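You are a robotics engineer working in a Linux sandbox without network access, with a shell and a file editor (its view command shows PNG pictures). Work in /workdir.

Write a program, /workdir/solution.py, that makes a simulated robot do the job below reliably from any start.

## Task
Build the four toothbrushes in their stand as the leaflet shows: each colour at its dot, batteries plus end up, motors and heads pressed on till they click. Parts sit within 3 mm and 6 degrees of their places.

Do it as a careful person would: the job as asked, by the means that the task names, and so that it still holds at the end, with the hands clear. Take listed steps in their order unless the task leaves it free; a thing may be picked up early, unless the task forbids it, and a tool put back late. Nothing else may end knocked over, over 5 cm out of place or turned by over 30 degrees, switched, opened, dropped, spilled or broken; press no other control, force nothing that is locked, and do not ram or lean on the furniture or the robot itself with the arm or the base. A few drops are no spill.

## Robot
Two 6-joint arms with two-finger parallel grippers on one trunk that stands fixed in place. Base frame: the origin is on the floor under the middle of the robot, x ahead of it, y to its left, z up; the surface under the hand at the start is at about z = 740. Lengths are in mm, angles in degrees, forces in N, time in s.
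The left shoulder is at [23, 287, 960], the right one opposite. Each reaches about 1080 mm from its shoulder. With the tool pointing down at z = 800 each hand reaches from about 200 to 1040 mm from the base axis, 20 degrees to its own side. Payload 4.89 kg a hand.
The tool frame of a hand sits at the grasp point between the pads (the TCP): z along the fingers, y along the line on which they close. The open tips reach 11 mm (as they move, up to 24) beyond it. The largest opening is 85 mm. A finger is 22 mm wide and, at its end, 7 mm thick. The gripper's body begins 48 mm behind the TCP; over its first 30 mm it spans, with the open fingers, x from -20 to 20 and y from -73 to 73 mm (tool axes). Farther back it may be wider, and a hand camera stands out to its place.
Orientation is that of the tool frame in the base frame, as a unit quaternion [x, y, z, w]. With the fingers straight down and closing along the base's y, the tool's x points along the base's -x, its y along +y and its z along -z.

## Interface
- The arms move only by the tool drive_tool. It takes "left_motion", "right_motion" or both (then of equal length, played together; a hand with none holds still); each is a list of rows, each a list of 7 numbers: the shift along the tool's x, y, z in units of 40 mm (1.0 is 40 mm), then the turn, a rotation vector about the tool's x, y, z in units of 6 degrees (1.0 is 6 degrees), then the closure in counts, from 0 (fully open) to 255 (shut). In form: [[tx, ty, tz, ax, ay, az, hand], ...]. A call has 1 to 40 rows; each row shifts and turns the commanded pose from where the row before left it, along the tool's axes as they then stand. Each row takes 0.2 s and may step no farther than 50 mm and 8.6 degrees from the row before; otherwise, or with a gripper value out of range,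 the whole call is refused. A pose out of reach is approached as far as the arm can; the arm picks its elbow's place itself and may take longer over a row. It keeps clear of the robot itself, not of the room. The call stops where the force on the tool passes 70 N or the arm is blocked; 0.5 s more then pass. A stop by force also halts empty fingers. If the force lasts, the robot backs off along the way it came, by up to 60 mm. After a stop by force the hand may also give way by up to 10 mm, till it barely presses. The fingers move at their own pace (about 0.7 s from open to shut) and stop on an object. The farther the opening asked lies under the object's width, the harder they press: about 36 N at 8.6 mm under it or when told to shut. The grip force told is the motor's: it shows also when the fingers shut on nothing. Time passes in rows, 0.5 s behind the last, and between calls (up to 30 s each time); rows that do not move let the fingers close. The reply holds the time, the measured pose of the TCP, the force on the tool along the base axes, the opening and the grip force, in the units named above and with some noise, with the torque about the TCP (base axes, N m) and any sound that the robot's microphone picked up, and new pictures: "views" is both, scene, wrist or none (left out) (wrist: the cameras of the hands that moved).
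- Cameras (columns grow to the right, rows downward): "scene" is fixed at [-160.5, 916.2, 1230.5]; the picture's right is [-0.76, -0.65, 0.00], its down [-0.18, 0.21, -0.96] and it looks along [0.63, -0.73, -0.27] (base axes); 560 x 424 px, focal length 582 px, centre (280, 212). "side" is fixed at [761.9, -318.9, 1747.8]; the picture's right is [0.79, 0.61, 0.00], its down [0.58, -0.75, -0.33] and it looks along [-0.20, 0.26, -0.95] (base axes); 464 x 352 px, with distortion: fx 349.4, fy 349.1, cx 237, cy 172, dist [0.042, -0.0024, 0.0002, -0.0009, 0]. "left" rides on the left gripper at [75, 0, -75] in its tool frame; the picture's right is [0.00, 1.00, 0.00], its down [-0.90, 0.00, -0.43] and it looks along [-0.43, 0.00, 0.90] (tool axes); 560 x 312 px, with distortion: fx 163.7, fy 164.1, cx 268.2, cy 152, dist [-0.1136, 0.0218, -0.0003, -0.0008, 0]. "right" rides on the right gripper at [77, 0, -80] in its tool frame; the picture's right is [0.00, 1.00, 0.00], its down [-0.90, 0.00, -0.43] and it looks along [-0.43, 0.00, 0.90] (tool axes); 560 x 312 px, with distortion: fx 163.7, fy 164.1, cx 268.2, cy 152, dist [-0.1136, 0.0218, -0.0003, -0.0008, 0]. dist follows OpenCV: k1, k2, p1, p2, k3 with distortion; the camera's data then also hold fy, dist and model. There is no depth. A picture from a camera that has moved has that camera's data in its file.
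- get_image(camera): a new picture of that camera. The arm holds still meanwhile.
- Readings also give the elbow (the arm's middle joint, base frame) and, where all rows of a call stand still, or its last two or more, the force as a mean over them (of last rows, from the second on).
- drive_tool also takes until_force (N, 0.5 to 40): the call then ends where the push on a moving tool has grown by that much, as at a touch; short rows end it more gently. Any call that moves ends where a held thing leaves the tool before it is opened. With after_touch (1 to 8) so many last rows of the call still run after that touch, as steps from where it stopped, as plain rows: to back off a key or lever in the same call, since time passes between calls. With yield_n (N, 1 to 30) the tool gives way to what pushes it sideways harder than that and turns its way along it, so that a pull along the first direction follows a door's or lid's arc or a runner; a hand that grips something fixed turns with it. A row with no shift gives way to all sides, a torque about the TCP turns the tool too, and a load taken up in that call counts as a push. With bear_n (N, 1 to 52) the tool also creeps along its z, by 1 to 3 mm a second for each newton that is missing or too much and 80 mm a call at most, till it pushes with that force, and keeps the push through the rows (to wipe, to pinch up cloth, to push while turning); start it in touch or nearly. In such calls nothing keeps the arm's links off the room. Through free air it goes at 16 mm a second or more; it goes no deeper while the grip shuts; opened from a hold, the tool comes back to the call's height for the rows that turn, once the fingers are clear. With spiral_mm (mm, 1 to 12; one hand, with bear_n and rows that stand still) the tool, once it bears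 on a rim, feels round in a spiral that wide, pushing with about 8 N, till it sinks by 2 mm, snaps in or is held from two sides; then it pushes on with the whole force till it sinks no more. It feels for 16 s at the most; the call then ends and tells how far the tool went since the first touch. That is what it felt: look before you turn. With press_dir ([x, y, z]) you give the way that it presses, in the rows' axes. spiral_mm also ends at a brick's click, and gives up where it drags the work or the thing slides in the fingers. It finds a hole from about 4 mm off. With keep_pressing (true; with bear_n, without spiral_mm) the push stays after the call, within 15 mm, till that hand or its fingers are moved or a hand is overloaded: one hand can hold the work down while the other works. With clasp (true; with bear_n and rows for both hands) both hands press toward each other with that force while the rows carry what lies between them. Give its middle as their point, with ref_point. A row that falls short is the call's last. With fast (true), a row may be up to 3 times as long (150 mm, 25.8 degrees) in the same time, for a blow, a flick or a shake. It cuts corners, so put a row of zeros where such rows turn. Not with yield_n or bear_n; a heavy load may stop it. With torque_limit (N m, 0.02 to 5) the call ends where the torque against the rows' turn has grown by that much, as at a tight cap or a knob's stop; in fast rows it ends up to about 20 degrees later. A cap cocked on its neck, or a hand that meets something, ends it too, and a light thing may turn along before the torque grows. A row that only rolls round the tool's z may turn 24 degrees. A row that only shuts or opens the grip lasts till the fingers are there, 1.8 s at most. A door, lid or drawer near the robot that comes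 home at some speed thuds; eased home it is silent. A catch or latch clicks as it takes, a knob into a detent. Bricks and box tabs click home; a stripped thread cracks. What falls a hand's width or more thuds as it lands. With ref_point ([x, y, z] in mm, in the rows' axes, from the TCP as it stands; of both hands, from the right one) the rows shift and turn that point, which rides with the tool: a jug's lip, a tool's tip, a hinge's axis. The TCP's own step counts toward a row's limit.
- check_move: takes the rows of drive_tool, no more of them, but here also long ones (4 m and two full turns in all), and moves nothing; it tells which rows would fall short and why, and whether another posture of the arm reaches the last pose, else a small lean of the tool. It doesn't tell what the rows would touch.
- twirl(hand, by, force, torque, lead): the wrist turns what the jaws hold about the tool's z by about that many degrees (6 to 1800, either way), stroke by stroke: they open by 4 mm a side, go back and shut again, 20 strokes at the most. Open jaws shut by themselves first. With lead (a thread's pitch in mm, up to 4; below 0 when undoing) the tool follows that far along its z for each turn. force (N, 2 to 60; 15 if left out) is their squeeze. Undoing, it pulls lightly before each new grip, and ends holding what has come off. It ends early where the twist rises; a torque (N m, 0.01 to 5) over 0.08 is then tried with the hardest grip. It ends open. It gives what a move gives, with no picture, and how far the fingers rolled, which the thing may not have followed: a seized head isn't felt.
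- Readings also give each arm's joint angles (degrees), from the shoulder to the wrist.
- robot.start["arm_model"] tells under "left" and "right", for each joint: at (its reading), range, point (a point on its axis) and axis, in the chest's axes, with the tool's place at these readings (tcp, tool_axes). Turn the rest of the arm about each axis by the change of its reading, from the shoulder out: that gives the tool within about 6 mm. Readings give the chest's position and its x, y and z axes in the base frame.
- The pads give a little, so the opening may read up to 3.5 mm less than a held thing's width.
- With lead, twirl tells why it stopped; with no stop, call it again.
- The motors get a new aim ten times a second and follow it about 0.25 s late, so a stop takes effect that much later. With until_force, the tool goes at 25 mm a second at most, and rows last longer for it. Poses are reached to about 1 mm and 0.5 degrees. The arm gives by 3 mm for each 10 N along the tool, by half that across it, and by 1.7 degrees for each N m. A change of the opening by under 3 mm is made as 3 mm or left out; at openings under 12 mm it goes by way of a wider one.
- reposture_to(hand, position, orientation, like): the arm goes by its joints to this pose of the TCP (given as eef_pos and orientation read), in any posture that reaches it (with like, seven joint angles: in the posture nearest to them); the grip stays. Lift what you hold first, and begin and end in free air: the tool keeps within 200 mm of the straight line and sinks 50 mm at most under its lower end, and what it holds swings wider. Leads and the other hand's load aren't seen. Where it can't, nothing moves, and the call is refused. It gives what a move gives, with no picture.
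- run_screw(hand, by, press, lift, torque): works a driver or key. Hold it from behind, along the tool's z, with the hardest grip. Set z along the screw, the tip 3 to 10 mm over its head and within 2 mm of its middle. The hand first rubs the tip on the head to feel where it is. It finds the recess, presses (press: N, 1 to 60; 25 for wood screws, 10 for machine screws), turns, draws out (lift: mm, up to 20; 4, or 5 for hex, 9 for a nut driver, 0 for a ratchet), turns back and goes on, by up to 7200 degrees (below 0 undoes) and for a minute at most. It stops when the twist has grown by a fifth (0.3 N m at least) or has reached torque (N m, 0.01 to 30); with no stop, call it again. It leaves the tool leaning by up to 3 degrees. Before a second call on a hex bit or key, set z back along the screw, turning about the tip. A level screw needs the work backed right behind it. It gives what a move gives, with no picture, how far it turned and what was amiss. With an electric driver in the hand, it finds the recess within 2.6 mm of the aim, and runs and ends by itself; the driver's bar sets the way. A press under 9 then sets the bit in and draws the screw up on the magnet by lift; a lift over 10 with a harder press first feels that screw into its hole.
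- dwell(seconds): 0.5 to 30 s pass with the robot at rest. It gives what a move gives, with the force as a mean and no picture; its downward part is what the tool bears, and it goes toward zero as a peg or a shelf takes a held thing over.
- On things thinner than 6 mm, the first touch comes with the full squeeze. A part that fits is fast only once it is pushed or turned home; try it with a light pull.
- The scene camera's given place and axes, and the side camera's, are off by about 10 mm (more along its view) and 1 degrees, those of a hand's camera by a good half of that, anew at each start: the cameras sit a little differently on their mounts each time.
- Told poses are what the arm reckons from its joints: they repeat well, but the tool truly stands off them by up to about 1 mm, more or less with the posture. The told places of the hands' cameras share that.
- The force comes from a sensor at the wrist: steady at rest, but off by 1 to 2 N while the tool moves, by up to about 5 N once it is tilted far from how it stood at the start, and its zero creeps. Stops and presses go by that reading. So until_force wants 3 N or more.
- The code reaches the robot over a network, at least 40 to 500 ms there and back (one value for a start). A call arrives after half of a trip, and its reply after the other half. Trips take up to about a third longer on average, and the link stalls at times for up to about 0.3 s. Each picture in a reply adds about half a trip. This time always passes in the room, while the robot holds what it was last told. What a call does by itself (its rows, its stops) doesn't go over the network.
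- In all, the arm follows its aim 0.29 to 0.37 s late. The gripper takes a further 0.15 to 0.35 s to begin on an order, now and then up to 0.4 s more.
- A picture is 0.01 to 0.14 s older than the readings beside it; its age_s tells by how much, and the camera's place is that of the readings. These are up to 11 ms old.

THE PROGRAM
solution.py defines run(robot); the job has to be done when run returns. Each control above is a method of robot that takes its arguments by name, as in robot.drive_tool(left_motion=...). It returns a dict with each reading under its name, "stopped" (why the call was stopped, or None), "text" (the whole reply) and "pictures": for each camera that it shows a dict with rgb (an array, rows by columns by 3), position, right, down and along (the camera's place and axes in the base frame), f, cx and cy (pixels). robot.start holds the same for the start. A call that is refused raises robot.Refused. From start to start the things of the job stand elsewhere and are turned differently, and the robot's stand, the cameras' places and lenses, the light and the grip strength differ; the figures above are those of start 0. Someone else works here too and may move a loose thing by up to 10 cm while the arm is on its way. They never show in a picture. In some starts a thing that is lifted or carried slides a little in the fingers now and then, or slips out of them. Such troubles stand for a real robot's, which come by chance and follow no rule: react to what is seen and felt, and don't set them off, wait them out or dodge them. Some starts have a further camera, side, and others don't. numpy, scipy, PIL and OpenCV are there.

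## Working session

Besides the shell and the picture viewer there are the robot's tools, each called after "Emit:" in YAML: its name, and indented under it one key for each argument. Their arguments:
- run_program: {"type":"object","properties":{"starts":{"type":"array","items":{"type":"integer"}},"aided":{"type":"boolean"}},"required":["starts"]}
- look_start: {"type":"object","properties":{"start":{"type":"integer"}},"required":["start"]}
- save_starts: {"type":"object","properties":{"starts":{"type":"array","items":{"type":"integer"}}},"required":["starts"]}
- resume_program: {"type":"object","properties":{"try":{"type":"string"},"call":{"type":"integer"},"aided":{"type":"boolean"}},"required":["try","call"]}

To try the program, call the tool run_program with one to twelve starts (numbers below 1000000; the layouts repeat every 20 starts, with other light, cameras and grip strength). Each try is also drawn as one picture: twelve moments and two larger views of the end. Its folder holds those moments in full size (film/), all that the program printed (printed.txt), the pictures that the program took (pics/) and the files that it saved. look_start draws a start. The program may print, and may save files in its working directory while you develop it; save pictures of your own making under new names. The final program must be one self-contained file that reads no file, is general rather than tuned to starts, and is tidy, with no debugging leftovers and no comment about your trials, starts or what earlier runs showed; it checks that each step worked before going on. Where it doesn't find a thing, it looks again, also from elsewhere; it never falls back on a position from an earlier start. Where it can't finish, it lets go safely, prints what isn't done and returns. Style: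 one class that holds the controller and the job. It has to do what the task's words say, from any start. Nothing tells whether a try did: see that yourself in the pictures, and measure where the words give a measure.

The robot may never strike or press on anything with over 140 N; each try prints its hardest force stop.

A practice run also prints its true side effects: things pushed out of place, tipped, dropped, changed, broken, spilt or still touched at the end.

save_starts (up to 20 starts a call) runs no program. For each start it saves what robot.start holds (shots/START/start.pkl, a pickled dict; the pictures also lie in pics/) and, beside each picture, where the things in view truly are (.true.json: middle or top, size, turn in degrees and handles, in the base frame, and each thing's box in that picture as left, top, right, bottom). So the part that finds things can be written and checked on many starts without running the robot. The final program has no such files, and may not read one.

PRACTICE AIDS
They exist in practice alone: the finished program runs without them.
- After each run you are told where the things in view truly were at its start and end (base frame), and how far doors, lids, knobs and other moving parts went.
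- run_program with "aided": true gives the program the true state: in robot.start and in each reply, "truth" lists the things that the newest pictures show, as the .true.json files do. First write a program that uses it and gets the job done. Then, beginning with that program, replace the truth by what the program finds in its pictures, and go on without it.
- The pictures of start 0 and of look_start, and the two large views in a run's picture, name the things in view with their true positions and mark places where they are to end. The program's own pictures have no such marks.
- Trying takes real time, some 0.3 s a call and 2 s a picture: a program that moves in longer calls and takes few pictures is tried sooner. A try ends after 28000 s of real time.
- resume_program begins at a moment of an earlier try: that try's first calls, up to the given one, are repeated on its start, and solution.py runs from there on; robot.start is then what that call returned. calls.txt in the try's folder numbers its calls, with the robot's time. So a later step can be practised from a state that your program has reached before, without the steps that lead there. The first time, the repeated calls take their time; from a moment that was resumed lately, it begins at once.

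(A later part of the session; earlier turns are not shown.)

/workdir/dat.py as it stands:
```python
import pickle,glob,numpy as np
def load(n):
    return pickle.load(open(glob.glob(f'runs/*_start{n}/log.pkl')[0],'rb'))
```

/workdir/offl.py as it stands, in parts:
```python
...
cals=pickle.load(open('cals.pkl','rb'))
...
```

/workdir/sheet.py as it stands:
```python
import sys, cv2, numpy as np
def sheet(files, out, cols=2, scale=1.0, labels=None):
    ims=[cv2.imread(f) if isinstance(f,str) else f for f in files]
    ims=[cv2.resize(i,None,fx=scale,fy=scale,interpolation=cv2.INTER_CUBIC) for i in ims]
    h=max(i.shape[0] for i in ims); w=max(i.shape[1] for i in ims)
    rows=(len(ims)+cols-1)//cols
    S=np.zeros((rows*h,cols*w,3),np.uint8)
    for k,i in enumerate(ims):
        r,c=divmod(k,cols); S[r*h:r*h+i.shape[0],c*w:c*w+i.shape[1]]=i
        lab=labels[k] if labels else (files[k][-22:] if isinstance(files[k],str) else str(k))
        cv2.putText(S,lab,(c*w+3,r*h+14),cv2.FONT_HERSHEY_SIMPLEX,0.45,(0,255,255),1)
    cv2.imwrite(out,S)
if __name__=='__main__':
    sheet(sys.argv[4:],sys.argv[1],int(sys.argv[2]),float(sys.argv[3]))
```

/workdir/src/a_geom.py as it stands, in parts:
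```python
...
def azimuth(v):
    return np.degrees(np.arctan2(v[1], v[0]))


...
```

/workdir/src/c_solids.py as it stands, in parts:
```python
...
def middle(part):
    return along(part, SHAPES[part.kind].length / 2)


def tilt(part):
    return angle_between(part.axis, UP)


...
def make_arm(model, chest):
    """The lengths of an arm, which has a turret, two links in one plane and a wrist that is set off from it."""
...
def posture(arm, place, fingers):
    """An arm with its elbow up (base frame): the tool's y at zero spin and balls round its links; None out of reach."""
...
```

```bash
cd /workdir && cat exp3.py exp4.py exp5.py; for d in runs/00[3-8]*; do echo "== $d"; head -c 2500 $d/printed.txt; done | cut -c1-260 | head -130
```

```text
def run(robot):
    b=B(robot); t=time.time()
    b.go('right',[480,-450,1104])
    h='left'
    H=lambda j:np.array([669.3,99.55-60.1*j])
    def inspect(tag):
        # show the held thing to the other hand's camera
        b.go(h,[560,40,960],ori(-90,0),still=1); b.shot(h,tag)
        for z in (-20,10):
            b.go('right',[560,-30,930+z],ori(90,-35),still=1); b.shot('right',tag)
        b.go('right',[500,-300,1000],ori())
    # green barrel
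    b.go(h,[753,249,900],ori(90),grip=120)
    b.go(h,[753,249,822],still=1); b.brief(h,'at'); b.shot(h,'pre')
    b.hand(h,255); b.brief(h,'grip'); b.shot(h,'grip')
    b.go(h,[753,249,930],still=1); b.brief(h,'lift'); b.shot(h,'held')
    b.go(h,[*H(2),880],ori(),still=1); b.shot(h,'over')
    for dx,dy in [(3,0),(2,0),(1.5,0),(1,0),(0,1.5),(0,0)]:
        b.go(h,[*(H(2)+[dx,dy]),861],ori(),still=1)
        r=b.go(h,[*(H(2)+[dx,dy]),815 if dx==dy==0 else 845],ori(),until_force=5,step=3); b.brief(h,f'ins {dx},{dy}')
    print(r['text'])
    b.hand(h,120); b.brief(h,'rel'); b.go(h,[*H(2),920],still=1); b.shot(h,'after')
    # battery
    b.go(h,[495,-2,920],grip=150); b.go(h,[495,-2,812],still=1); b.shot(h,'pre'); b.hand(h,255); b.brief(h,'grip'); b.shot(h,'grip')
    b.go(h,[495,-2,920],still=1);b.shot(h,'held')
    b.go(h,[*H(2),920],still=1); b.shot(h,'over')
    for dx,dy in [(3,0),(2,0),(1.5,0),(1,0),(0,1.5),(0,0)]:
        b.go(h,[*(H(2)+[dx,dy]),902],ori(),still=1)
        r=b.go(h,[*(H(2)+[dx,dy]),850 if dx==dy==0 else 880],ori(),until_force=5,step=3); b.brief(h,f'ins {dx},{dy}')
    r=b.hand(h,150); print(r['text']); b.go(h,[*(H(2)+[60,0]),880],still=1); b.shot(h,'after')
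    b.shot('scene')
    b.save(); print('real',time.time()-t)
def run(robot):
    b=B(robot); t=time.time()
    b.go('right',[480,-520,1104])
    h='left'; rng=np.random.default_rng(0)
    H=lambda j:np.array([669.3,99.55-60.1*j])
    for k in range(3):
        p=np.array([600,100,920])+rng.uniform(-80,80,3)*[1,1,.3]
        b.go(h,p,ori(rng.uniform(-60,60))); b.brief(h,'big')
        b.go(h,p,still=4); b.brief(h,' wait')
        b.go(h,p-[0,0,20],step=10); b.brief(h,' down')
        for i in range(3):
            b.go(h,b.cmd[h][0]+[.4,0,0]); b.brief(h,'  +.4x')
    b.go(h,[790,64,900],ori(0)); b.go(h,[815,64,790],ori(0,-25),still=1); b.shot(h,'barrel')
    b.go(h,[790,64,900],ori(0))
    def spiral(n,mm=4):
        r=b.upd(robot.drive_tool(**{h+'_motion':[[0,0,0,0,0,0,b.grip[h]]]*3},bear_n=n,spiral_mm=mm)); b.brief(h,'spiral'); b.extra(r)
        p=b.cmd[h][0]; b.go(h,p); b.brief(h,'after'); b.cmd[h]=b.pose(h)
    b.go(h,[744,321,900],ori(45),grip=120)
    b.go(h,[744,321,826],still=1); b.hand(h,255); b.go(h,[744,321,930])
    b.go(h,[*(H(1)+[2,1]),880],ori()); b.go(h,[*(H(1)+[2,1]),863]); b.brief(h,'over'); spiral(8)
    b.hand(h,120); b.go(h,[*H(1),920])
    b.go(h,[495,-2,920],grip=150); b.go(h,[495,-2,812],still=1); b.hand(h,255); b.go(h,[495,-2,920])
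    b.go(h,[*(H(1)+[-1,2]),920]); b.go(h,[*(H(1)+[-1,2]),898]); b.brief(h,'over'); spiral(6)
    b.hand(h,150); b.go(h,[*H(1),920]); b.go(h,[500,400,1000])
    h='right'
    R=ori(90,50); G=np.array([651,-408.5,756.5]); p=G-12*R[:,2]
    b.go(h,[651,-400,900],R,grip=120); b.go(h,p-40*R[:,2],still=1); b.shot(h,'pre'); b.go(h,p,step=15,still=1); b.brief(h,'at'); b.shot(h,'pre')
    b.hand(h,255); b.brief(h,'grip'); b.shot(h,'grip'); b.go(h,p+[0,0,130],still=1); b.shot(h,'held')
    R2=ori(0,-40); foot=np.array([651,-428.5,752]); rel=R.T@(foot-p); p2=np.array([575,-70,752])-R2@rel
    b.go(h,p2+[0,-100,140],R2); b.go(h,p2+[0,0,140],R2); b.go(h,p2+[0,0,8],R2,still=1); b.shot(h,'place')
    b.go(h,p2-[0,0,5],until_force=3,step=2); b.brief(h,'down'); b.hand(h,120); b.brief(h,'open'); b.shot(h,'placed')
    b.go(h,b.cmd[h][0]-50*R2[:,2]+[0,0,20],still=1); b.shot(h,'placed'); b.go(h,b.cmd[h][0]+[0,0,80]); b.shot('scene')
    b.save(); print('real',time.time()-t)
def run(robot):
    b=B(robot); t=time.time()
    h='right'; H=lambda j:np.array([669.3,99.55-60.1*j])
    b.grip[h]=120
    M=np.array([576,-70,785.])
    b.go(h,[560,-70,930],ori(0),grip=0)
    for yaw,pitch,d in [(0,-40,80),(-45,-40,80),(-90,-30,85),(-90,0,130)]:
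        R=ori(yaw,pitch); p=b.aimcam(h,M,R,d,.15); p[2]=max(p[2],850); b.go(h,p+[0,0,30],R); b.go(h,p,R,still=1); b.brief(h,'motor'); b.shot(h,'motor'); b.go(h,p+[0,0,30],R)
    b.go(h,[576,-70,900],ori(-90),grip=120); b.go(h,[576,-70,785],still=1); b.shot(h,'pre'); b.hand(h,255); b.brief(h,'grip')
    b.go(h,[576,-70,900],still=1); b.shot(h,'held')
    b.go(h,[*H(1),900],ori(0)); b.go(h,[*H(1),872],still=1); b.shot(h,'over')
    r=b.go(h,[*H(1),850],until_force=4,step=2); b.brief(h,'touch'); b.extra(r); b.shot(h,'touch')
    for n in (8,14,20,28,36):
        r=b.upd(robot.drive_tool(**{h+'_motion':[[0,0,0,0,0,0,b.grip[h]]]*4},bear_n=n)); b.brief(h,f'bear {n}'); b.extra(r)
    b.shot(h,'pressed'); b.cmd[h]=b.pose(h)
    b.hand(h,120); b.brief(h,'open'); b.go(h,[*H(1),960],still=1); b.shot(h,'done')
    for yaw,pitch,d in [(0,-40,80),(-60,-40,80)]:
        R=ori(yaw,pitch); p=b.aimcam(h,[*H(1),870],R,d,.15); p[2]=max(p[2],925); b.go(h,p+[0,0,30],R,grip=0); b.go(h,p,R,still=1); b.brief(h,'motor'); b.shot(h,'motor'); b.go(h,p+[0,0,30],R)
    for yaw,pitch,C in [(0,-40,[561,-205,790]),(-90,-40,[561,-155,790]),(-45,-40,[561,-155,790])]:
        R=ori(yaw,pitch); p=b.aimcam(h,C,R,70,.2); p[2]=max(p[2],845); b.go(h,p+[0,0,80],R); b.go(h,p,R,still=1); b.brief(h,'head'); b.shot(h,'head'); b.go(h,p+[0,0,80],R)
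    b.save(); print('real',time.time()-t)
== runs/003_start0
 t 3.9 pos [720.1, 5.6, 878.9] q [0.0, 1.0, 0.0, 0.0] F [-0.4, 0.7, 0.0] M [-0.1, -0.07, 0.0] w 85.3 gf 0.0 J [22.2, 45.2, 0.0, 65.6, 110.7, 90.0, 22.2] None
 t 6.2 pos [752.7, 5.6, 860.6] q [0.0, 0.976, 0.0, -0.216] F [0.4, 0.0, 0.3] M [-0.03, 0.0, 0.0] w 85.3 gf 0.1 J [19.0, 71.8, 0.0, 14.3, 62.3, 82.2, 17.3] None
 t 8.9 pos [693.0, 4.6, 868.3] q [0.001, 0.976, 0.0, 0.216] F [0.2, -0.1, 0.2] M [0.05, 0.08, 0.0] w 85.3 gf 0.0 J [26.5, 38.1, 0.0, 90.5, 151.2, 100.8, 24.3] None
 t 11.3 pos [725.9, 34.3, 860.3] q [0.0, 0.976, -0.218, 0.001] F [0.5, -0.7, -0.4] M [0.06, 0.04, -0.01] w 85.3 gf 0.0 J [12.3, 41.3, 0.0, 81.2, 128.2, 65.5, 13.6] None
 t 14.2 pos [725.7, -24.8, 859.7] q [-0.001, 0.976, 0.219, -0.002] F [-0.8, 0.4, -0.5] M [0.01, -0.09, -0.07] w 85.3 gf 0.1 J [30.5, 60.4, 0.0, 39.6, 86.3, 111.4, 33.2] None
 t 16.4 pos [728.6, 65.3, 860.5] q [-0.001, 1.0, -0.002, 0.004] F [-0.1, 0.4, -1.0] M [-0.05, -0.02, 0.0] w 85.3 gf 0.0 J [17.7, 42.9, 0.0, 72.6, 116.0, 90.0, 17.9] None
 t 18.6 pos [728.4, -54.8, 858.9] q [0.003, 1.0, 0.001, -0.004] F [0.4, 0.5, -0.6] M [-0.06, 0.07, 0.01] w 85.3 gf 0.1 J [25.9, 52.4, 0.0, 55.1, 107.1, 89.9, 25.7] None
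 t 21.6 pos [707.1, -24.1, 870.1] q [0.498, 0.867, -0.001, 0.0] F [0.2, -0.3, 0.0] M [0.05, 0.03, 0.0] w 85.3 gf 0.0 J [24.6, 46.4, 0.0, 64.7, 111.1, 89.9, -35.0] None
 t 24.2 pos [681.7, -40.8, 862.1] q [0.763, 0.64, 0.07, -0.055] F [-0.1, 0.5, -0.2] M [-0.05, 0.0, -0.01] w 85.3 gf 0.0 J [29.7, 47.9, 0.0, 62.9, 107.6, 99.8, -70.1] None
 t 28.2 pos [713.2, 4.3, 908.1] q [0.001, 1.0, 0.002, -0.002] F [0.1, 0.5, -0.5] M [-0.07, 0.02, 0.01] w 85.3 gf 0.0 J [22.5, 43.1, 0.0, 64.7, 107.6, 90.1, 22.5] None
 t 31.1 pos [707.0, 34.8, 869.1] q [-0.5, 0.866, -0.002, -0.001] F [0.2, 0.5, 0.5] M [-0.05, 0.02, 0.0] w 85.3 gf 0.0 J [20.4, 42.0, 0.0, 72.9, 115.1, 89.7, 80.4] None
 t 33.8 pos [681.7, 50.3, 863.5] q [0.763, -0.64, 0.066, 0.055] F [0.5, 0.0, -0.1] M [0.02, 0.05, 0.0] w 85.3 gf 0.0 J [17.1, 36.4, 0.0, 85.8, 126.7, 81.2, 117.5] None
 t 37.9 pos [697.3, 5.2, 965.7] q [0.0, 1.0, -0.001, 0.001] F [-0.1, 0.3, -0.1] M [-0.03, -0.02, 0.01] w 85.3 gf 0.0 J [22.9, 38.5, 0.0, 64.0, 102.7, 90.0, 22.9] None
 t 46.1 pos [719.6, 5.5, 879.0] q [0.0, 1.0, 0.0, 0.0] F [0.4, 1.3, -0.9] M [-0.18, 0.05, 0.01] w 85.3 gf 0.0 J [23.0, 46.0, 0.0, 64.1, 110.0, 90.0, 22.9] None
 t 48.4 pos [752.5, 4.9, 859.1] q [0.0, 0.976, 0.0, -0.217] F [-0.1, 0.1, -0.4] M [-0.03, 0.01, 0.0] w 85.3 gf 0.0 J [19.6, 75.4, 0.0, 7.0, 58.6, 81.9, 17.8] None
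 t 5== runs/004_start0
at t 6.2 pos [752.1, 248.3, 822.0] q [-0.707, 0.707, 0.0, 0.001] F [-0.5, -0.2, 0.0] M [0.03, -0.07, 0.01] w 45.2 gf 0.1 J [3.2, 40.4, 0.0, 83.7, 124.2, 90.1, 93.2] None
grip t 8.1 pos [752.1, 248.3, 822.3] q [0.708, -0.706, 0.0, -0.001] F [-0.2, 0.0, 0.0] M [0.01, -0.05, 0.0] w 23.2 gf 35.9 J [3.2, 40.4, 0.0, 83.7, 124.2, 90.1, 93.2] None
lift t 10.2 pos [753.7, 249.5, 929.9] q [0.708, -0.706, 0.0, -0.001] F [-0.2, -0.2, -0.7] M [0.02, -0.01, -0.01] w 23.2 gf 35.5 J [3.0, 33.7, 0.0, 77.5, 111.3, 90.1, 93.1] None
STOP stopped in row 4 (left hand): the force on the tool changed by as much as was asked; the commanded pose now lies on the row's line, as far along as the tool got
ins 3,0 t 17.2 pos [672.4, -20.4, 856.3] q [-0.001, 1.0, 0.0, -0.002] F [0.3, 0.3, 0.9] M [-0.05, 0.04, 0.01] w 23.2 gf 36.0 J [25.5, 43.2, 0.0, 72.8, 115.7, 90.0, 25.6] stopped in row 4 (left hand): the force on the tool changed by as much as was asked; the c
STOP stopped in row 5 (left hand): the force on the tool changed by as much as was asked; the commanded pose now lies on the row's line, as far along as the tool got
ins 2,0 t 20.2 pos [671.2, -21.0, 856.1] q [0.003, 1.0, 0.001, 0.003] F [-0.2, 0.5, 0.2] M [-0.05, -0.04, 0.01] w 23.2 gf 35.7 J [25.6, 42.9, 0.0, 73.5, 116.7, 90.2, 25.4] stopped in row 5 (left hand): the force on the tool changed by as much as was asked; the
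STOP stopped in row 5 (left hand): the force on the tool changed by as much as was asked; the commanded pose now lies on the row's line, as far along as the tool got
ins 1.5,0 t 23.2 pos [670.0, -20.4, 853.6] q [-0.002, 1.0, 0.0, -0.005] F [-1.9, -0.8, 1.2] M [-0.1, 0.19, 0.0] w 23.2 gf 35.9 J [25.5, 43.1, 0.0, 73.2, 115.8, 89.7, 25.7] stopped in row 5 (left hand): the force on the tool changed by as much as was asked; the
STOP stopped in row 4 (left hand): the force on the tool changed by as much as was asked; the commanded pose now lies on the row's line, as far along as the tool got
ins 1,0 t 26.1 pos [671.4, -20.9, 856.2] q [0.0, 1.0, -0.001, 0.002] F [-0.3, 0.6, 1.4] M [-0.05, -0.04, 0.02] w 23.2 gf 36.2 J [25.6, 42.9, 0.0, 73.4, 116.5, 90.0, 25.6] stopped in row 4 (left hand): the force on the tool changed by as much as was asked; the 
big t 4.4 pos [621.7, 63.9, 897.8] err [-0.2  0.7 -0.2] [0.2 0.3 0. ] F [-0.1, 0.3, 0.2] w 85.3 0.1 
 wait t 6.2 pos [621.7, 64.0, 897.7] err [-0.2  0.8 -0.3] [0.1 0.2 0.1] F [0.2, 0.6, 0.2] w 85.3 0.1 
 down t 7.4 pos [621.9, 63.8, 877.4] err [-0.   0.6 -0.6] [0.1 0.2 0.1] F [-0.2, 0.6, 0.4] w 85.3 0.1 
  +.4x t 8.4 pos [622.5, 63.2, 877.3] err [ 0.2  0.  -0.7] [0.1 0.2 0.1] F [-0.1, 0.5, -0.2] w 85.3 0.0 
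  +.4x t 9.4 pos [622.5, 63.2, 877.3] err [-0.2  0.  -0.7] [0.1 0.2 0.1] F [-0.1, 0.6, -0.1] w 85.3 0.0 
  +.4x t 10.5 pos [622.5, 63.2, 877.3] err [-0.6  0.  -0.7] [0.1 0.2 0.1] F [0.1, 0.6, -0.2] w 85.3 0.0 
big t 13.5 pos [650.0, 166.5, 925.0] err [-0.1  0.5 -0.1] [-0.1  0.1  0.1] F [0.5, 0.2, 0.1] w 85.3 0.0 
 wait t 15.3 pos [650.0, 166.5, 925.0] err [-0.1  0.5 -0.1] [-0.2  0.1  0. ] F [0.7, 0.5, -0.5] w 85.3 0.1 
 down t 16.6 pos [650.2, 166.2, 905.3] err [0.1 0.2 0.2] [-0.2  0.1  0. ] F [-0.1, 0.3, -0.5] w 85.3 0.0 
  +.4x t 17.6 pos [650.2, 166.2, 905.3] err [-0.3  0.2  0.2] [-0.2  0.1  0. ] F [-0.1, 0.4, -0.6] w 85.3 0.0 
  +.4x t 18.7 pos [651.1, 166.7, 904.5] err [ 0.2  0.7 -0.6] [-0.2  0.1  0. ] F [-0.2, -0.2, -0.2] w 85.3 0.0 
  +.4x t 19.8 pos [651.6, 166.1, 904.4] err [ 0.3  0.1 -0.7] [-0.2  0.1  0. ] F [-0.6, 0.4, -0.1] w 85.3 0.0 
big t 22.8 pos [606.6, 169.3, 934.5] err [-0.4 -0.3 -0.7] [ 0.2 -0.1 -0.1] F [0.2, 0.3, -0.1] w 85.3 0.0 
 wait t 24.7 pos [607.1, 169.8, 934.2] err [ 0.1  0.2 -1. ] [ 0.2 -0.1 -0.1] F [0.3, 0.3, 0.0] w 85.3 0.1 
 down t 25.9 pos [607.0, 170.0, 914.5] err [ 0.   0.4 -0.7] [ 0.2 -0.1 -0.1] F [0.2, 0.2, 0.6] w 85.3 0.0 
  +.4x t 26.9 pos [607.1, 170.0, 914.6] err [-0.3  0.4 -0.6] [ 0.2 -0.1 -0.1] F [0.2, 0.2, 0.4] w 85.3 0.1 
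  +.4x t 27.9 pos [607.1, 170.0, 914.6] err [-0.7  0.4 -0.6] [ 0.2 -0.1 -0.1] F [0.2, 0.1, 0.3] w 85.3 0.0 
  +.4x t 29.0 pos [608.9, 169.7, 914.8] err [ 0.7  0.1 -0.4] [ 0.2 -0.1 -0.1] F [0.0, 0.6, -0.2] w 85.3 0.1 
over t 46.0 pos [671.2, 40.8, 862.6] err [-0.1  0.4 -0.4] [0.  0.  0.1] F [0.0, 0.5, 0.4] w 23.5 35.4 
spiral t 65.8 pos [667.9, 40.9, 832.4] err [ -3.4   0.5 -30.6] [-0.2 -0.3 -2.4] F [-2.4, 1.4, 11.9] w 23.2 36.1 
   >> {'stopped': None, 'the left tool went since the first touch': [-3.1, 0.2, -1.3]}
after t 66.9 pos [668.1, 41.0, 832.4] err [ -3.2   0.6 -30.6] [-0.2 -0.5 -2.4] F [-1.8, 1.4, 11.7] w 23.2 35.7 
over t 79.3 pos [667.8, 41.6, 894.0] err [-0.5  0.2 -4. ] [-0.  -0.2  0.1] F [-0.2, 0.5, 0.2] w 13.9 36.3 
spiral t 99.4 pos [668.9, 39.3, 859.1] err [  0.6  -2.1 -38.9]== runs/006_start0
motor t 137.4 pos [620.7, -70.2, 849.5] err [-1.  -0.2 -0.5] [-0.1  0.  -0. ] F [0.9, 0.4, -1.7] w 85.3 0.0 
motor t 142.1 pos [607.8, -102.5, 849.7] err [-0.5 -0.2 -0.3] [ 0.  -0.1  0.1] F [1.3, 1.0, -1.9] w 85.3 0.0 
motor t 146.7 pos [575.1, -120.1, 849.1] err [-0.9 -0.7 -0.9] [-0.3 -0.1 -0.2] F [0.7, 0.6, -1.5] w 85.3 0.0 
motor t 151.1 pos [575.5, -125.6, 849.3] err [-0.5 -0.  -0.7] [-0.4 -0.1 -0.2] F [0.3, 1.0, 0.1] w 85.3 0.1 
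grip t 157.9 pos [575.6, -69.9, 784.6] err [-0.4  0.1 -0.4] [-0.2 -0.1 -0.2] F [-0.2, 0.9, -0.8] w 24.1 35.7 
touch t 167.1 pos [669.5, 39.2, 860.8] err [ 0.2 -0.2  0. ] [-0.1  0.  -0.5] F [0.4, 0.9, 0.8] w 24.1 36.0 stopped in row 8 (right hand): the force on the tool changed
   >> {'stopped': "stopped in row 8 (right hand): the force on the tool changed by as much as was asked; the commanded pose now lies on the row's line, as far along as the tool got", 'stopped in row 8 (right hand)': "the force on the tool changed by as much as
bear 8 t 169.1 pos [669.9, 39.5, 860.6] err [ 0.6  0.1 -0.2] [ 0.  -0.1 -0.5] F [-0.2, 0.6, 7.9] w 24.1 35.4 
   >> {'stopped': None}
bear 14 t 170.7 pos [670.3, 39.5, 860.5] err [ 1.   0.1 -0.3] [ 0.  -0.2 -0.3] F [-0.4, 0.6, 12.4] w 24.1 35.4 
   >> {'stopped': None}
bear 20 t 172.4 pos [670.7, 39.8, 860.3] err [ 1.4  0.4 -0.5] [ 0.1 -0.3 -0.3] F [-1.1, 0.4, 19.6] w 24.1 36.0 
   >> {'stopped': None}
bear 28 t 174.0 pos [670.0, 40.1, 859.1] err [ 0.7  0.7 -1.7] [ 0.1 -0.3 -0.3] F [-2.4, 0.0, 26.6] w 24.1 35.6 
   >> {'stopped': None, 'heard': 'snap'}
bear 36 t 175.7 pos [670.1, 40.3, 859.0] err [ 0.8  0.9 -1.8] [ 0.1 -0.5 -0.3] F [-2.9, -0.3, 36.0] w 24.1 35.7 
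   >> {'stopped': None}
open t 178.3 pos [670.2, 40.5, 859.5] err [0.1 0.2 0.5] [-0.1  0.1 -0.1] F [-0.1, 0.6, -0.6] w 44.7 0.0 
motor t 183.3 pos [714.5, 38.7, 905.7] err [ -0.5  -0.7 -19.3] [-0.3  0.6  0.1] F [1.9, 0.8, -0.7] w 84.7 0.1 
motor t 188.5 pos [691.8, -0.7, 906.3] err [ -0.3  -0.6 -18.7] [-0.4  0.3  0.3] F [1.6, 1.4, -1.9] w 84.7 0.0 
head t 193.9 pos [611.3, -206.3, 827.7] err [ -0.6  -1.3 -17.3] [-0.3  0.5  0.1] F [1.0, 0.8, -0.6] w 84.7 0.0 
head t 200.3 pos [560.8, -207.1, 827.9] err [ -0.2  -1.2 -17.1] [-0.3  0.5  0.2] F [1.8, 1.5, -1.9] w 84.7 0.0 
head t 205.4 pos [596.6, -192.8, 827.7] err [ -0.4  -1.8 -17.3] [-0.   0.3  0. ] F [1.0, 0.2, -1.7] w 84.7 0.1 
real 125.60175275802612
== runs/007_start0
pre t 211.0 pos [560.5, -155.5, 816.3] err [-0.8 -0.5  0.3] [-0.2  0.2  0. ] F [-0.1, 0.8, -0.8] w 34.8 0.0 
grip t 213.0 pos [560.6, -155.5, 816.2] err [-0.7 -0.5  0.2] [-0.2  0.2  0. ] F [0.3, 1.0, -0.3] w 12.5 35.9 
lift t 215.4 pos [560.7, -155.5, 829.8] err [-0.6 -0.5 -0.2] [-0.2  0.2  0. ] F [1.3, 1.2, 0.2] w 12.5 36.0 
lift t 216.8 pos [560.7, -154.8, 899.9] err [-0.6  0.2 -0.1] [-0.2  0.2  0. ] F [-0.3, 0.8, 0.0] w 12.5 35.1 
resync [-1.1  0.9 -0.9]
over t 224.3 pos [669.3, 38.6, 969.3] err [ 0.  -1.1 -0.7] [ 0.1 -0.2  0. ] F [0.1, 1.7, -0.4] w 12.5 35.7 
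touch t 227.8 pos [669.8, 39.1, 955.8] err [ 0.5 -0.6  0. ] [ 0.1 -0.1  0. ] F [0.0, 1.2, -1.5] w 12.5 35.8 stopped in row 10 (right hand): the force on the tool change
real 41.31242823600769
== runs/008_start0
bear 5 t 229.7 pos [670.1, 39.4, 954.1] err [ 0.   0.2 -1.7] [ 0.1 -0.1  0. ] F [-0.3, 0.9, 3.9] w 12.5 35.8 
   >> {'stopped': None}
bear 8 t 231.5 pos [669.6, 39.3, 951.1] err [-0.5  0.1 -4.7] [ 0.1 -0.2 -0. ] F [0.7, 0.4, 5.2] w 12.5 35.7 
   >> {'stopped': None}
bear 14 t 233.3 pos [670.0, 39.6, 948.7] err [-0.1  0.4 -7.1] [ 0.2 -0.3 -0. ] F [-0.4, 1.1, 13.4] w 12.5 35.2 
   >> {'stopped': None}
bear 20 t 235.2 pos [670.2, 39.1, 944.2] err [  0.1  -0.1 -11.6] [ 0.1 -0.3 -0. ] F [-0.1, 0.7, 15.1] w 12.5 36.1 
   >> {'stopped': None, 'heard': 'snap'}
open t 237.4 pos [670.0, 39.2, 943.2] err [-0.2  0.1 -1. ] [0. 0. 0.] F [0.7, 1.2, -0.1] w 44.7 0.1 
resync [-0.2  0.4 -8.9]
real 35.38326573371887
```

View /workdir/start0/pics/000_side.png

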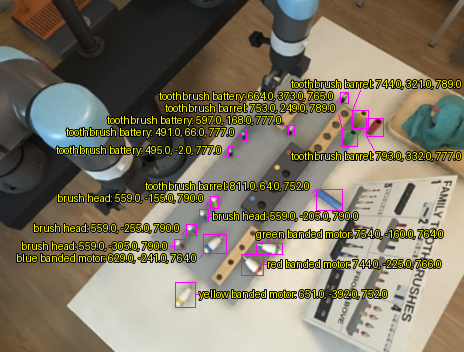

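```bash
cd /workdir && cat > t_list.py <<'E'
from offl import *
for n in range(100,120):
    leaf,parts=pickle.load(open(f'v/parts{n}.pkl','rb'))
    c=cals[n]['left']
    s=f'{n} O{c[6:8].round().astype(int)} L{leaf.round().astype(int)} '
    for p in parts:
        if p.kind=='head': continue
        m=middle(p).round().astype(int); t=tilt(p)
        s+=f'| {p.kind[:3] if p.kind!="battery" else "c"}{p.colour[0] if p.kind!="battery" else ""} {m[0]},{m[1]},{m[2]}'+(f' t{t:.0f} a{azimuth(p.axis):.0f}' if t>3 else '')+' '
    print(s)
E
python3 t_list.py
```

```text
100 O[669  10] L[217 -55  10] | bary 75,311,37 | barg 84,239,37 | barb 142,54,0 t90 a179 | motr 74,-234,14 t85 a176 | moty -18,-401,0 t90 a90 | motg 85,-170,12 t89 a-159 | motb -40,-250,12 t90 a79 | c -72,158,24 | c -174,-12,25 | c -178,56,25 | c -5,363,12 
101 O[720 110] L[209 -18  16] | barr 117,25,25 | bary 146,219,1 t89 a-2 | barg 64,106,38 | barb -42,228,37 | motr -24,-227,12 t90 a-93 | moty 24,-357,8 t72 a97 | motg -67,-157,12 t90 a-154 | motb 123,-260,1 t87 a150 | c -241,-20,-5 t89 a-178 | c -181,257,25 | c -145,195,25 | c -186,69,24 
102 O[670 -39] L[212   9   9] | barr 78,285,37 | bary 127,216,25 | barg 157,-63,0 t89 a180 | barb 68,90,37 | motr 62,-232,15 t84 a164 | moty 65,-404,0 t90 a-170 | motg -64,-187,12 t88 a88 | motb -25,-289,12 t89 a92 | c -61,226,24 | c -168,281,24 | c -169,-45,25 | c -225,45,-5 t89 a-180 
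103 O[719  60] L[179 -29   2] | barr 138,41,4 t83 a-1 | bary -26,158,38 | barg 124,-103,25 | barb 126,-25,25 | motr -70,-231,12 t89 a-177 | moty 91,-300,13 t88 a96 | motg -71,-179,13 t89 a-46 | motb 27,-265,42 | c -125,-121,24 | c -16,395,13 | c -160,374,13 | c -229,-136,-5 t91 a177 
104 O[669  10] L[144  12   2] | barr 80,-107,37 | bary -32,215,38 | barg 63,223,38 | barb 75,164,38 | motr 67,-217,12 t88 a-90 | moty -38,-437,0 t89 a-48 | motg -11,-174,12 t89 a-91 | motb 119,-245,5 t115 a14 | c -130,-118,25 | c -170,10,25 | c -189,-40,25 | c 118,353,13 
105 O[669 110] L[197   1  -8] | barr -31,173,38 | bary 147,290,-2 t93 a172 | barg 116,-64,25 | barb 154,75,0 t90 a2 | motr 113,-174,7 t75 a178 | moty 129,-313,2 t85 a-152 | motg 27,-165,42 | motb 27,-265,42 | c -173,133,25 | c -189,-134,24 | c -175,325,24 | c -182,53,24 
106 O[619 -41] L[201  20  11] | barr 85,43,37 | bary 114,253,25 | barg 79,192,37 | barb 85,93,37 | motr 88,-199,12 t89 a25 | moty 119,-321,2 t85 a-157 | motg 27,-165,42 | motb 95,-283,12 t89 a-110 | c -134,122,25 | c -162,-119,24 | c -139,361,12 | c -140,396,12 
107 O[719  10] L[187   8  -4] | barr -12,269,37 | bary 117,217,25 | barg 79,153,37 | barb 148,278,0 t91 a1 | motr -19,-216,12 t88 a49 | moty 44,-399,0 t89 a177 | motg 131,-169,0 t88 a-84 | motb -47,-278,13 t88 a152 | c -111,-52,25 | c -51,206,24 | c -197,161,24 | c 2,-122,6 t107 a-178 
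108 O[619 -40] L[189  14   0] | barr 69,-24,38 | bary -33,188,38 | barg -33,256,38 | barb 145,135,0 t89 a-3 | motr -66,-230,12 t90 a84 | moty 12,-402,0 t88 a-105 | motg 75,-181,12 t90 a-149 | motb -24,-292,12 t88 a151 | c -226,209,-4 t91 a180 | c -165,171,25 | c -172,-33,25 | c -11,413,12 
109 O[619 -40] L[216  38 -10] | barr 85,199,37 | bary 74,266,38 | barg 126,194,26 | barb 115,-48,26 | motr 122,-211,1 t87 a146 | moty 78,-368,2 t86 a112 | motg 27,-164,42 | motb -7,-258,13 t87 a-103 | c -175,-24,24 | c -78,254,25 | c -65,366,13 | c 5,403,13 
110 O[669 -40] L[214  21   4] | barr 120,68,25 | bary 94,161,38 | barg 83,226,37 | barb -22,172,38 | motr 69,-198,12 t88 a56 | moty 57,-368,0 t91 a180 | motg 27,-165,42 | motb -2,-233,12 t90 a86 | c -106,120,25 | c -95,-15,25 | c -79,186,25 | c -193,103,25 
111 O[720   9] L[204  33  -7] | barr 83,150,37 | bary -30,191,38 | barg 87,-103,37 | barb 90,332,37 | motr 86,-192,12 t89 a26 | moty 59,-295,12 t89 a97 | motg 85,-154,12 t89 a24 | motb 201,-228,0 t89 a-90 | c -110,-13,25 | c -120,92,25 | c -190,348,24 | c -23,374,12 
112 O[719 -90] L[184  16  13] | barr -27,277,37 | bary 73,283,38 | barg 71,90,37 | barb -20,216,38 | motr -36,-248,12 t88 a98 | moty 8,-375,3 t111 a-89 | motg 77,-166,12 t89 a55 | motb 130,-243,1 t87 a158 | c -153,52,25 | c -158,-46,25 | c -116,379,12 | c -57,-3,33 t99 a85 
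113 O[669 -40] L[219 -27   3] | barr 144,77,0 t91 a-4 | bary -9,210,38 | barg 96,240,37 | barb 126,169,25 | motr 67,-200,12 t88 a63 | moty 63,-384,0 t88 a-50 | motg 121,-158,1 t87 a160 | motb 118,-255,2 t86 a132 | c -58,160,25 | c -126,-2,25 | c -149,-129,25 | c 120,370,-4 t92 a48 
114 O[619 110] L[198 -31   1] | barr 125,178,25 | bary 99,112,38 | barg -21,206,38 | barb 69,199,38 | motr 85,-186,12 t89 a7 | moty 53,-395,1 t87 a56 | motg -42,-154,12 t89 a42 | motb 77,-238,12 t89 a40 | c -111,-84,25 | c -104,136,25 | c -104,411,12 | c 27,369,13 
115 O[670   9] L[217  30  -6] | barr 73,88,37 | bary 141,277,0 t91 a176 | barg 152,182,0 t90 a1 | barb -35,180,38 | motr 62,-180,13 t87 a-97 | moty 48,-368,1 t87 a106 | motg -51,-155,12 t89 a-13 | motb 129,-298,1 t88 a91 | c -100,-23,24 | c -140,206,24 | c -181,108,25 | c -176,296,25 
116 O[769 -90] L[183  13   9] | barr 87,-8,37 | bary 77,72,38 | barg 92,-109,37 | barb 116,238,25 | motr -5,-217,12 t89 a67 | moty 81,-381,0 t90 a-170 | motg 83,-189,12 t88 a-69 | motb -7,-280,15 t83 a42 | c -223,264,-4 t93 a179 | c -177,171,24 | c -127,-26,25 | c -45,262,25 
117 O[569  60] L[202 -21 -10] | barr 154,-41,0 t90 a4 | bary 71,184,37 | barg 83,23,37 | barb 126,45,25 | motr 122,-201,0 t89 a-96 | moty 120,-337,1 t87 a133 | motg -29,-163,12 t89 a38 | motb 181,-259,0 t90 a115 | c -80,185,24 | c -78,-94,25 | c -150,309,25 | c 102,376,13 
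118 O[669   9] L[210  52  -9] | barr 81,273,37 | bary 121,134,26 | barg 68,206,38 | barb -13,186,37 | motr 119,-228,2 t85 a-168 | moty 46,-464,0 t88 a-31 | motg 27,-165,42 | motb 96,-289,13 t88 a63 | c -183,118,25 | c -73,235,25 | c -197,318,25 | c -89,404,12 
119 O[668 -90] L[200  20  -7] | barr 117,178,25 | bary 158,313,1 t91 a-178 | barg 123,-116,25 | barb 76,234,37 | motr 78,-206,12 t89 a150 | moty 61,-402,0 t90 a138 | motg -43,-172,12 t90 a5 | motb 134,-269,0 t88 a120 | c -91,-21,25 | c -153,303,25 | c -62,399,13 | c -16,408,13 
```

```bash
cd /workdir && cat > t_arm.py <<'E'
from offl import *
D=load(100); st=D['start']
arms={h:make_arm(st['arm_model'][h],np.array(st['chest position'])) for h in HANDS}
for h in HANDS: print(h,{k:np.round(v,1) for k,v in vars(arms[h]).items()})
for l in D['log'][::5]:
    h=l['cam']; S=l['state']; R=Rotation.from_quat(S[h+'_orientation']).as_matrix(); p=np.array(S[h+'_eef_pos'])
    P=posture(arms[h],p,R[:,2])
    if P is None: print(h,'None',p,S[h+'_joint angles']); continue
    spin=np.degrees(np.arctan2(np.cross(P.across,R[:,1])@R[:,2],P.across@R[:,1]))
    print(h,p,np.round(spin,1),S[h+'_joint angles'],S[h+'_elbow'],(P.balls[-1]+(P.balls[-1]-P.balls[-2])*3).round())
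E
python3 t_arm.py
```

```text
left {'base': array([ 60. , 420.1, 960.2]), 'upper': np.float64(425.0), 'fore': np.float64(392.0), 'link': np.float64(100.0), 'hand': np.float64(242.1), 'offset': np.float64(-134.0), 'spin': np.float64(167.0)}
right {'base': array([  60. , -419.9,  960.2]), 'upper': np.float64(425.0), 'fore': np.float64(392.0), 'link': np.float64(100.0), 'hand': np.float64(242.1), 'offset': np.float64(134.0), 'spin': np.float64(167.0)}
left [ 560.   190.2 1020.3] -10.7 [10.6, 8.1, 0.0, 99.4, 107.6, 90.0, 10.7] [118.1, 402.1, 1381.0] [ 119.  409. 1381.]
left [639.8 -20.3 879.5] 58.4 [26.5, 38.3, 0.0, 77.8, 116.1, 89.7, -58.4] [291.8, 296.0, 1294.0] [ 295.  303. 1294.]
left [775.6 408.4 902.4] 10.1 [-9.9, 35.5, 0.0, 78.8, 114.0, 90.0, -10.1] [304.0, 454.8, 1306.0] [ 303.  462. 1306.]
left [574.8 409.2 902.1] 14.0 [-13.9, 11.1, 0.0, 115.4, 126.5, 89.9, -14.1] [140.9, 433.0, 1377.1] [ 139.  440. 1377.]
left [491.1  66.  870.5] -95.3 [25.5, 19.1, 0.0, 110.4, 129.4, 89.9, 95.3] [182.1, 354.1, 1362.0] [ 185.  360. 1362.]
left [753.1 249.5 870.2] -3.0 [3.0, 37.1, 0.0, 81.3, 118.4, 90.0, 3.0] [315.9, 400.1, 1299.0] [ 316.  407. 1299.]
left [664.1 372.5 869.7] 8.4 [-8.3, 24.6, 0.0, 102.2, 126.8, 90.0, -8.4] [236.2, 439.1, 1346.2] [ 235.  446. 1347.]
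right [640.8  38.7 878.9] -57.1 [27.9, 39.9, 0.0, 74.9, 114.7, 90.0, -57.1] [298.0, -286.0, 1286.0] [ 301. -292. 1286.]
right [ 775.3 -391.1  902.2] -8.1 [-8.5, 35.4, 0.0, 79.0, 114.3, 90.0, -8.2] [305.1, -448.9, 1305.9] [ 304. -456. 1306.]
right [ 574.7 -391.3  902.4] -12.1 [-11.9, 11.2, 0.0, 115.2, 126.3, 89.9, -12.0] [142.0, -429.9, 1376.8] [ 140. -437. 1377.]
right [ 559.3 -255.6  870. ] 73.4 [3.5, 15.5, 0.0, 115.5, 130.8, 90.1, 73.4] [173.0, -406.0, 1370.0] [ 173. -413. 1370.]
right [ 744.7 -224.7  870.1] 4.9 [5.1, 36.9, 0.0, 81.7, 118.7, 90.1, 4.9] [314.0, -389.9, 1300.1] [ 314. -397. 1300.]
right [ 559.3 -155.4  869.8] 14.1 [14.3, 20.0, 0.0, 109.1, 129.2, 90.2, 14.1] [199.0, -376.8, 1358.8] [ 201. -384. 1360.]
```

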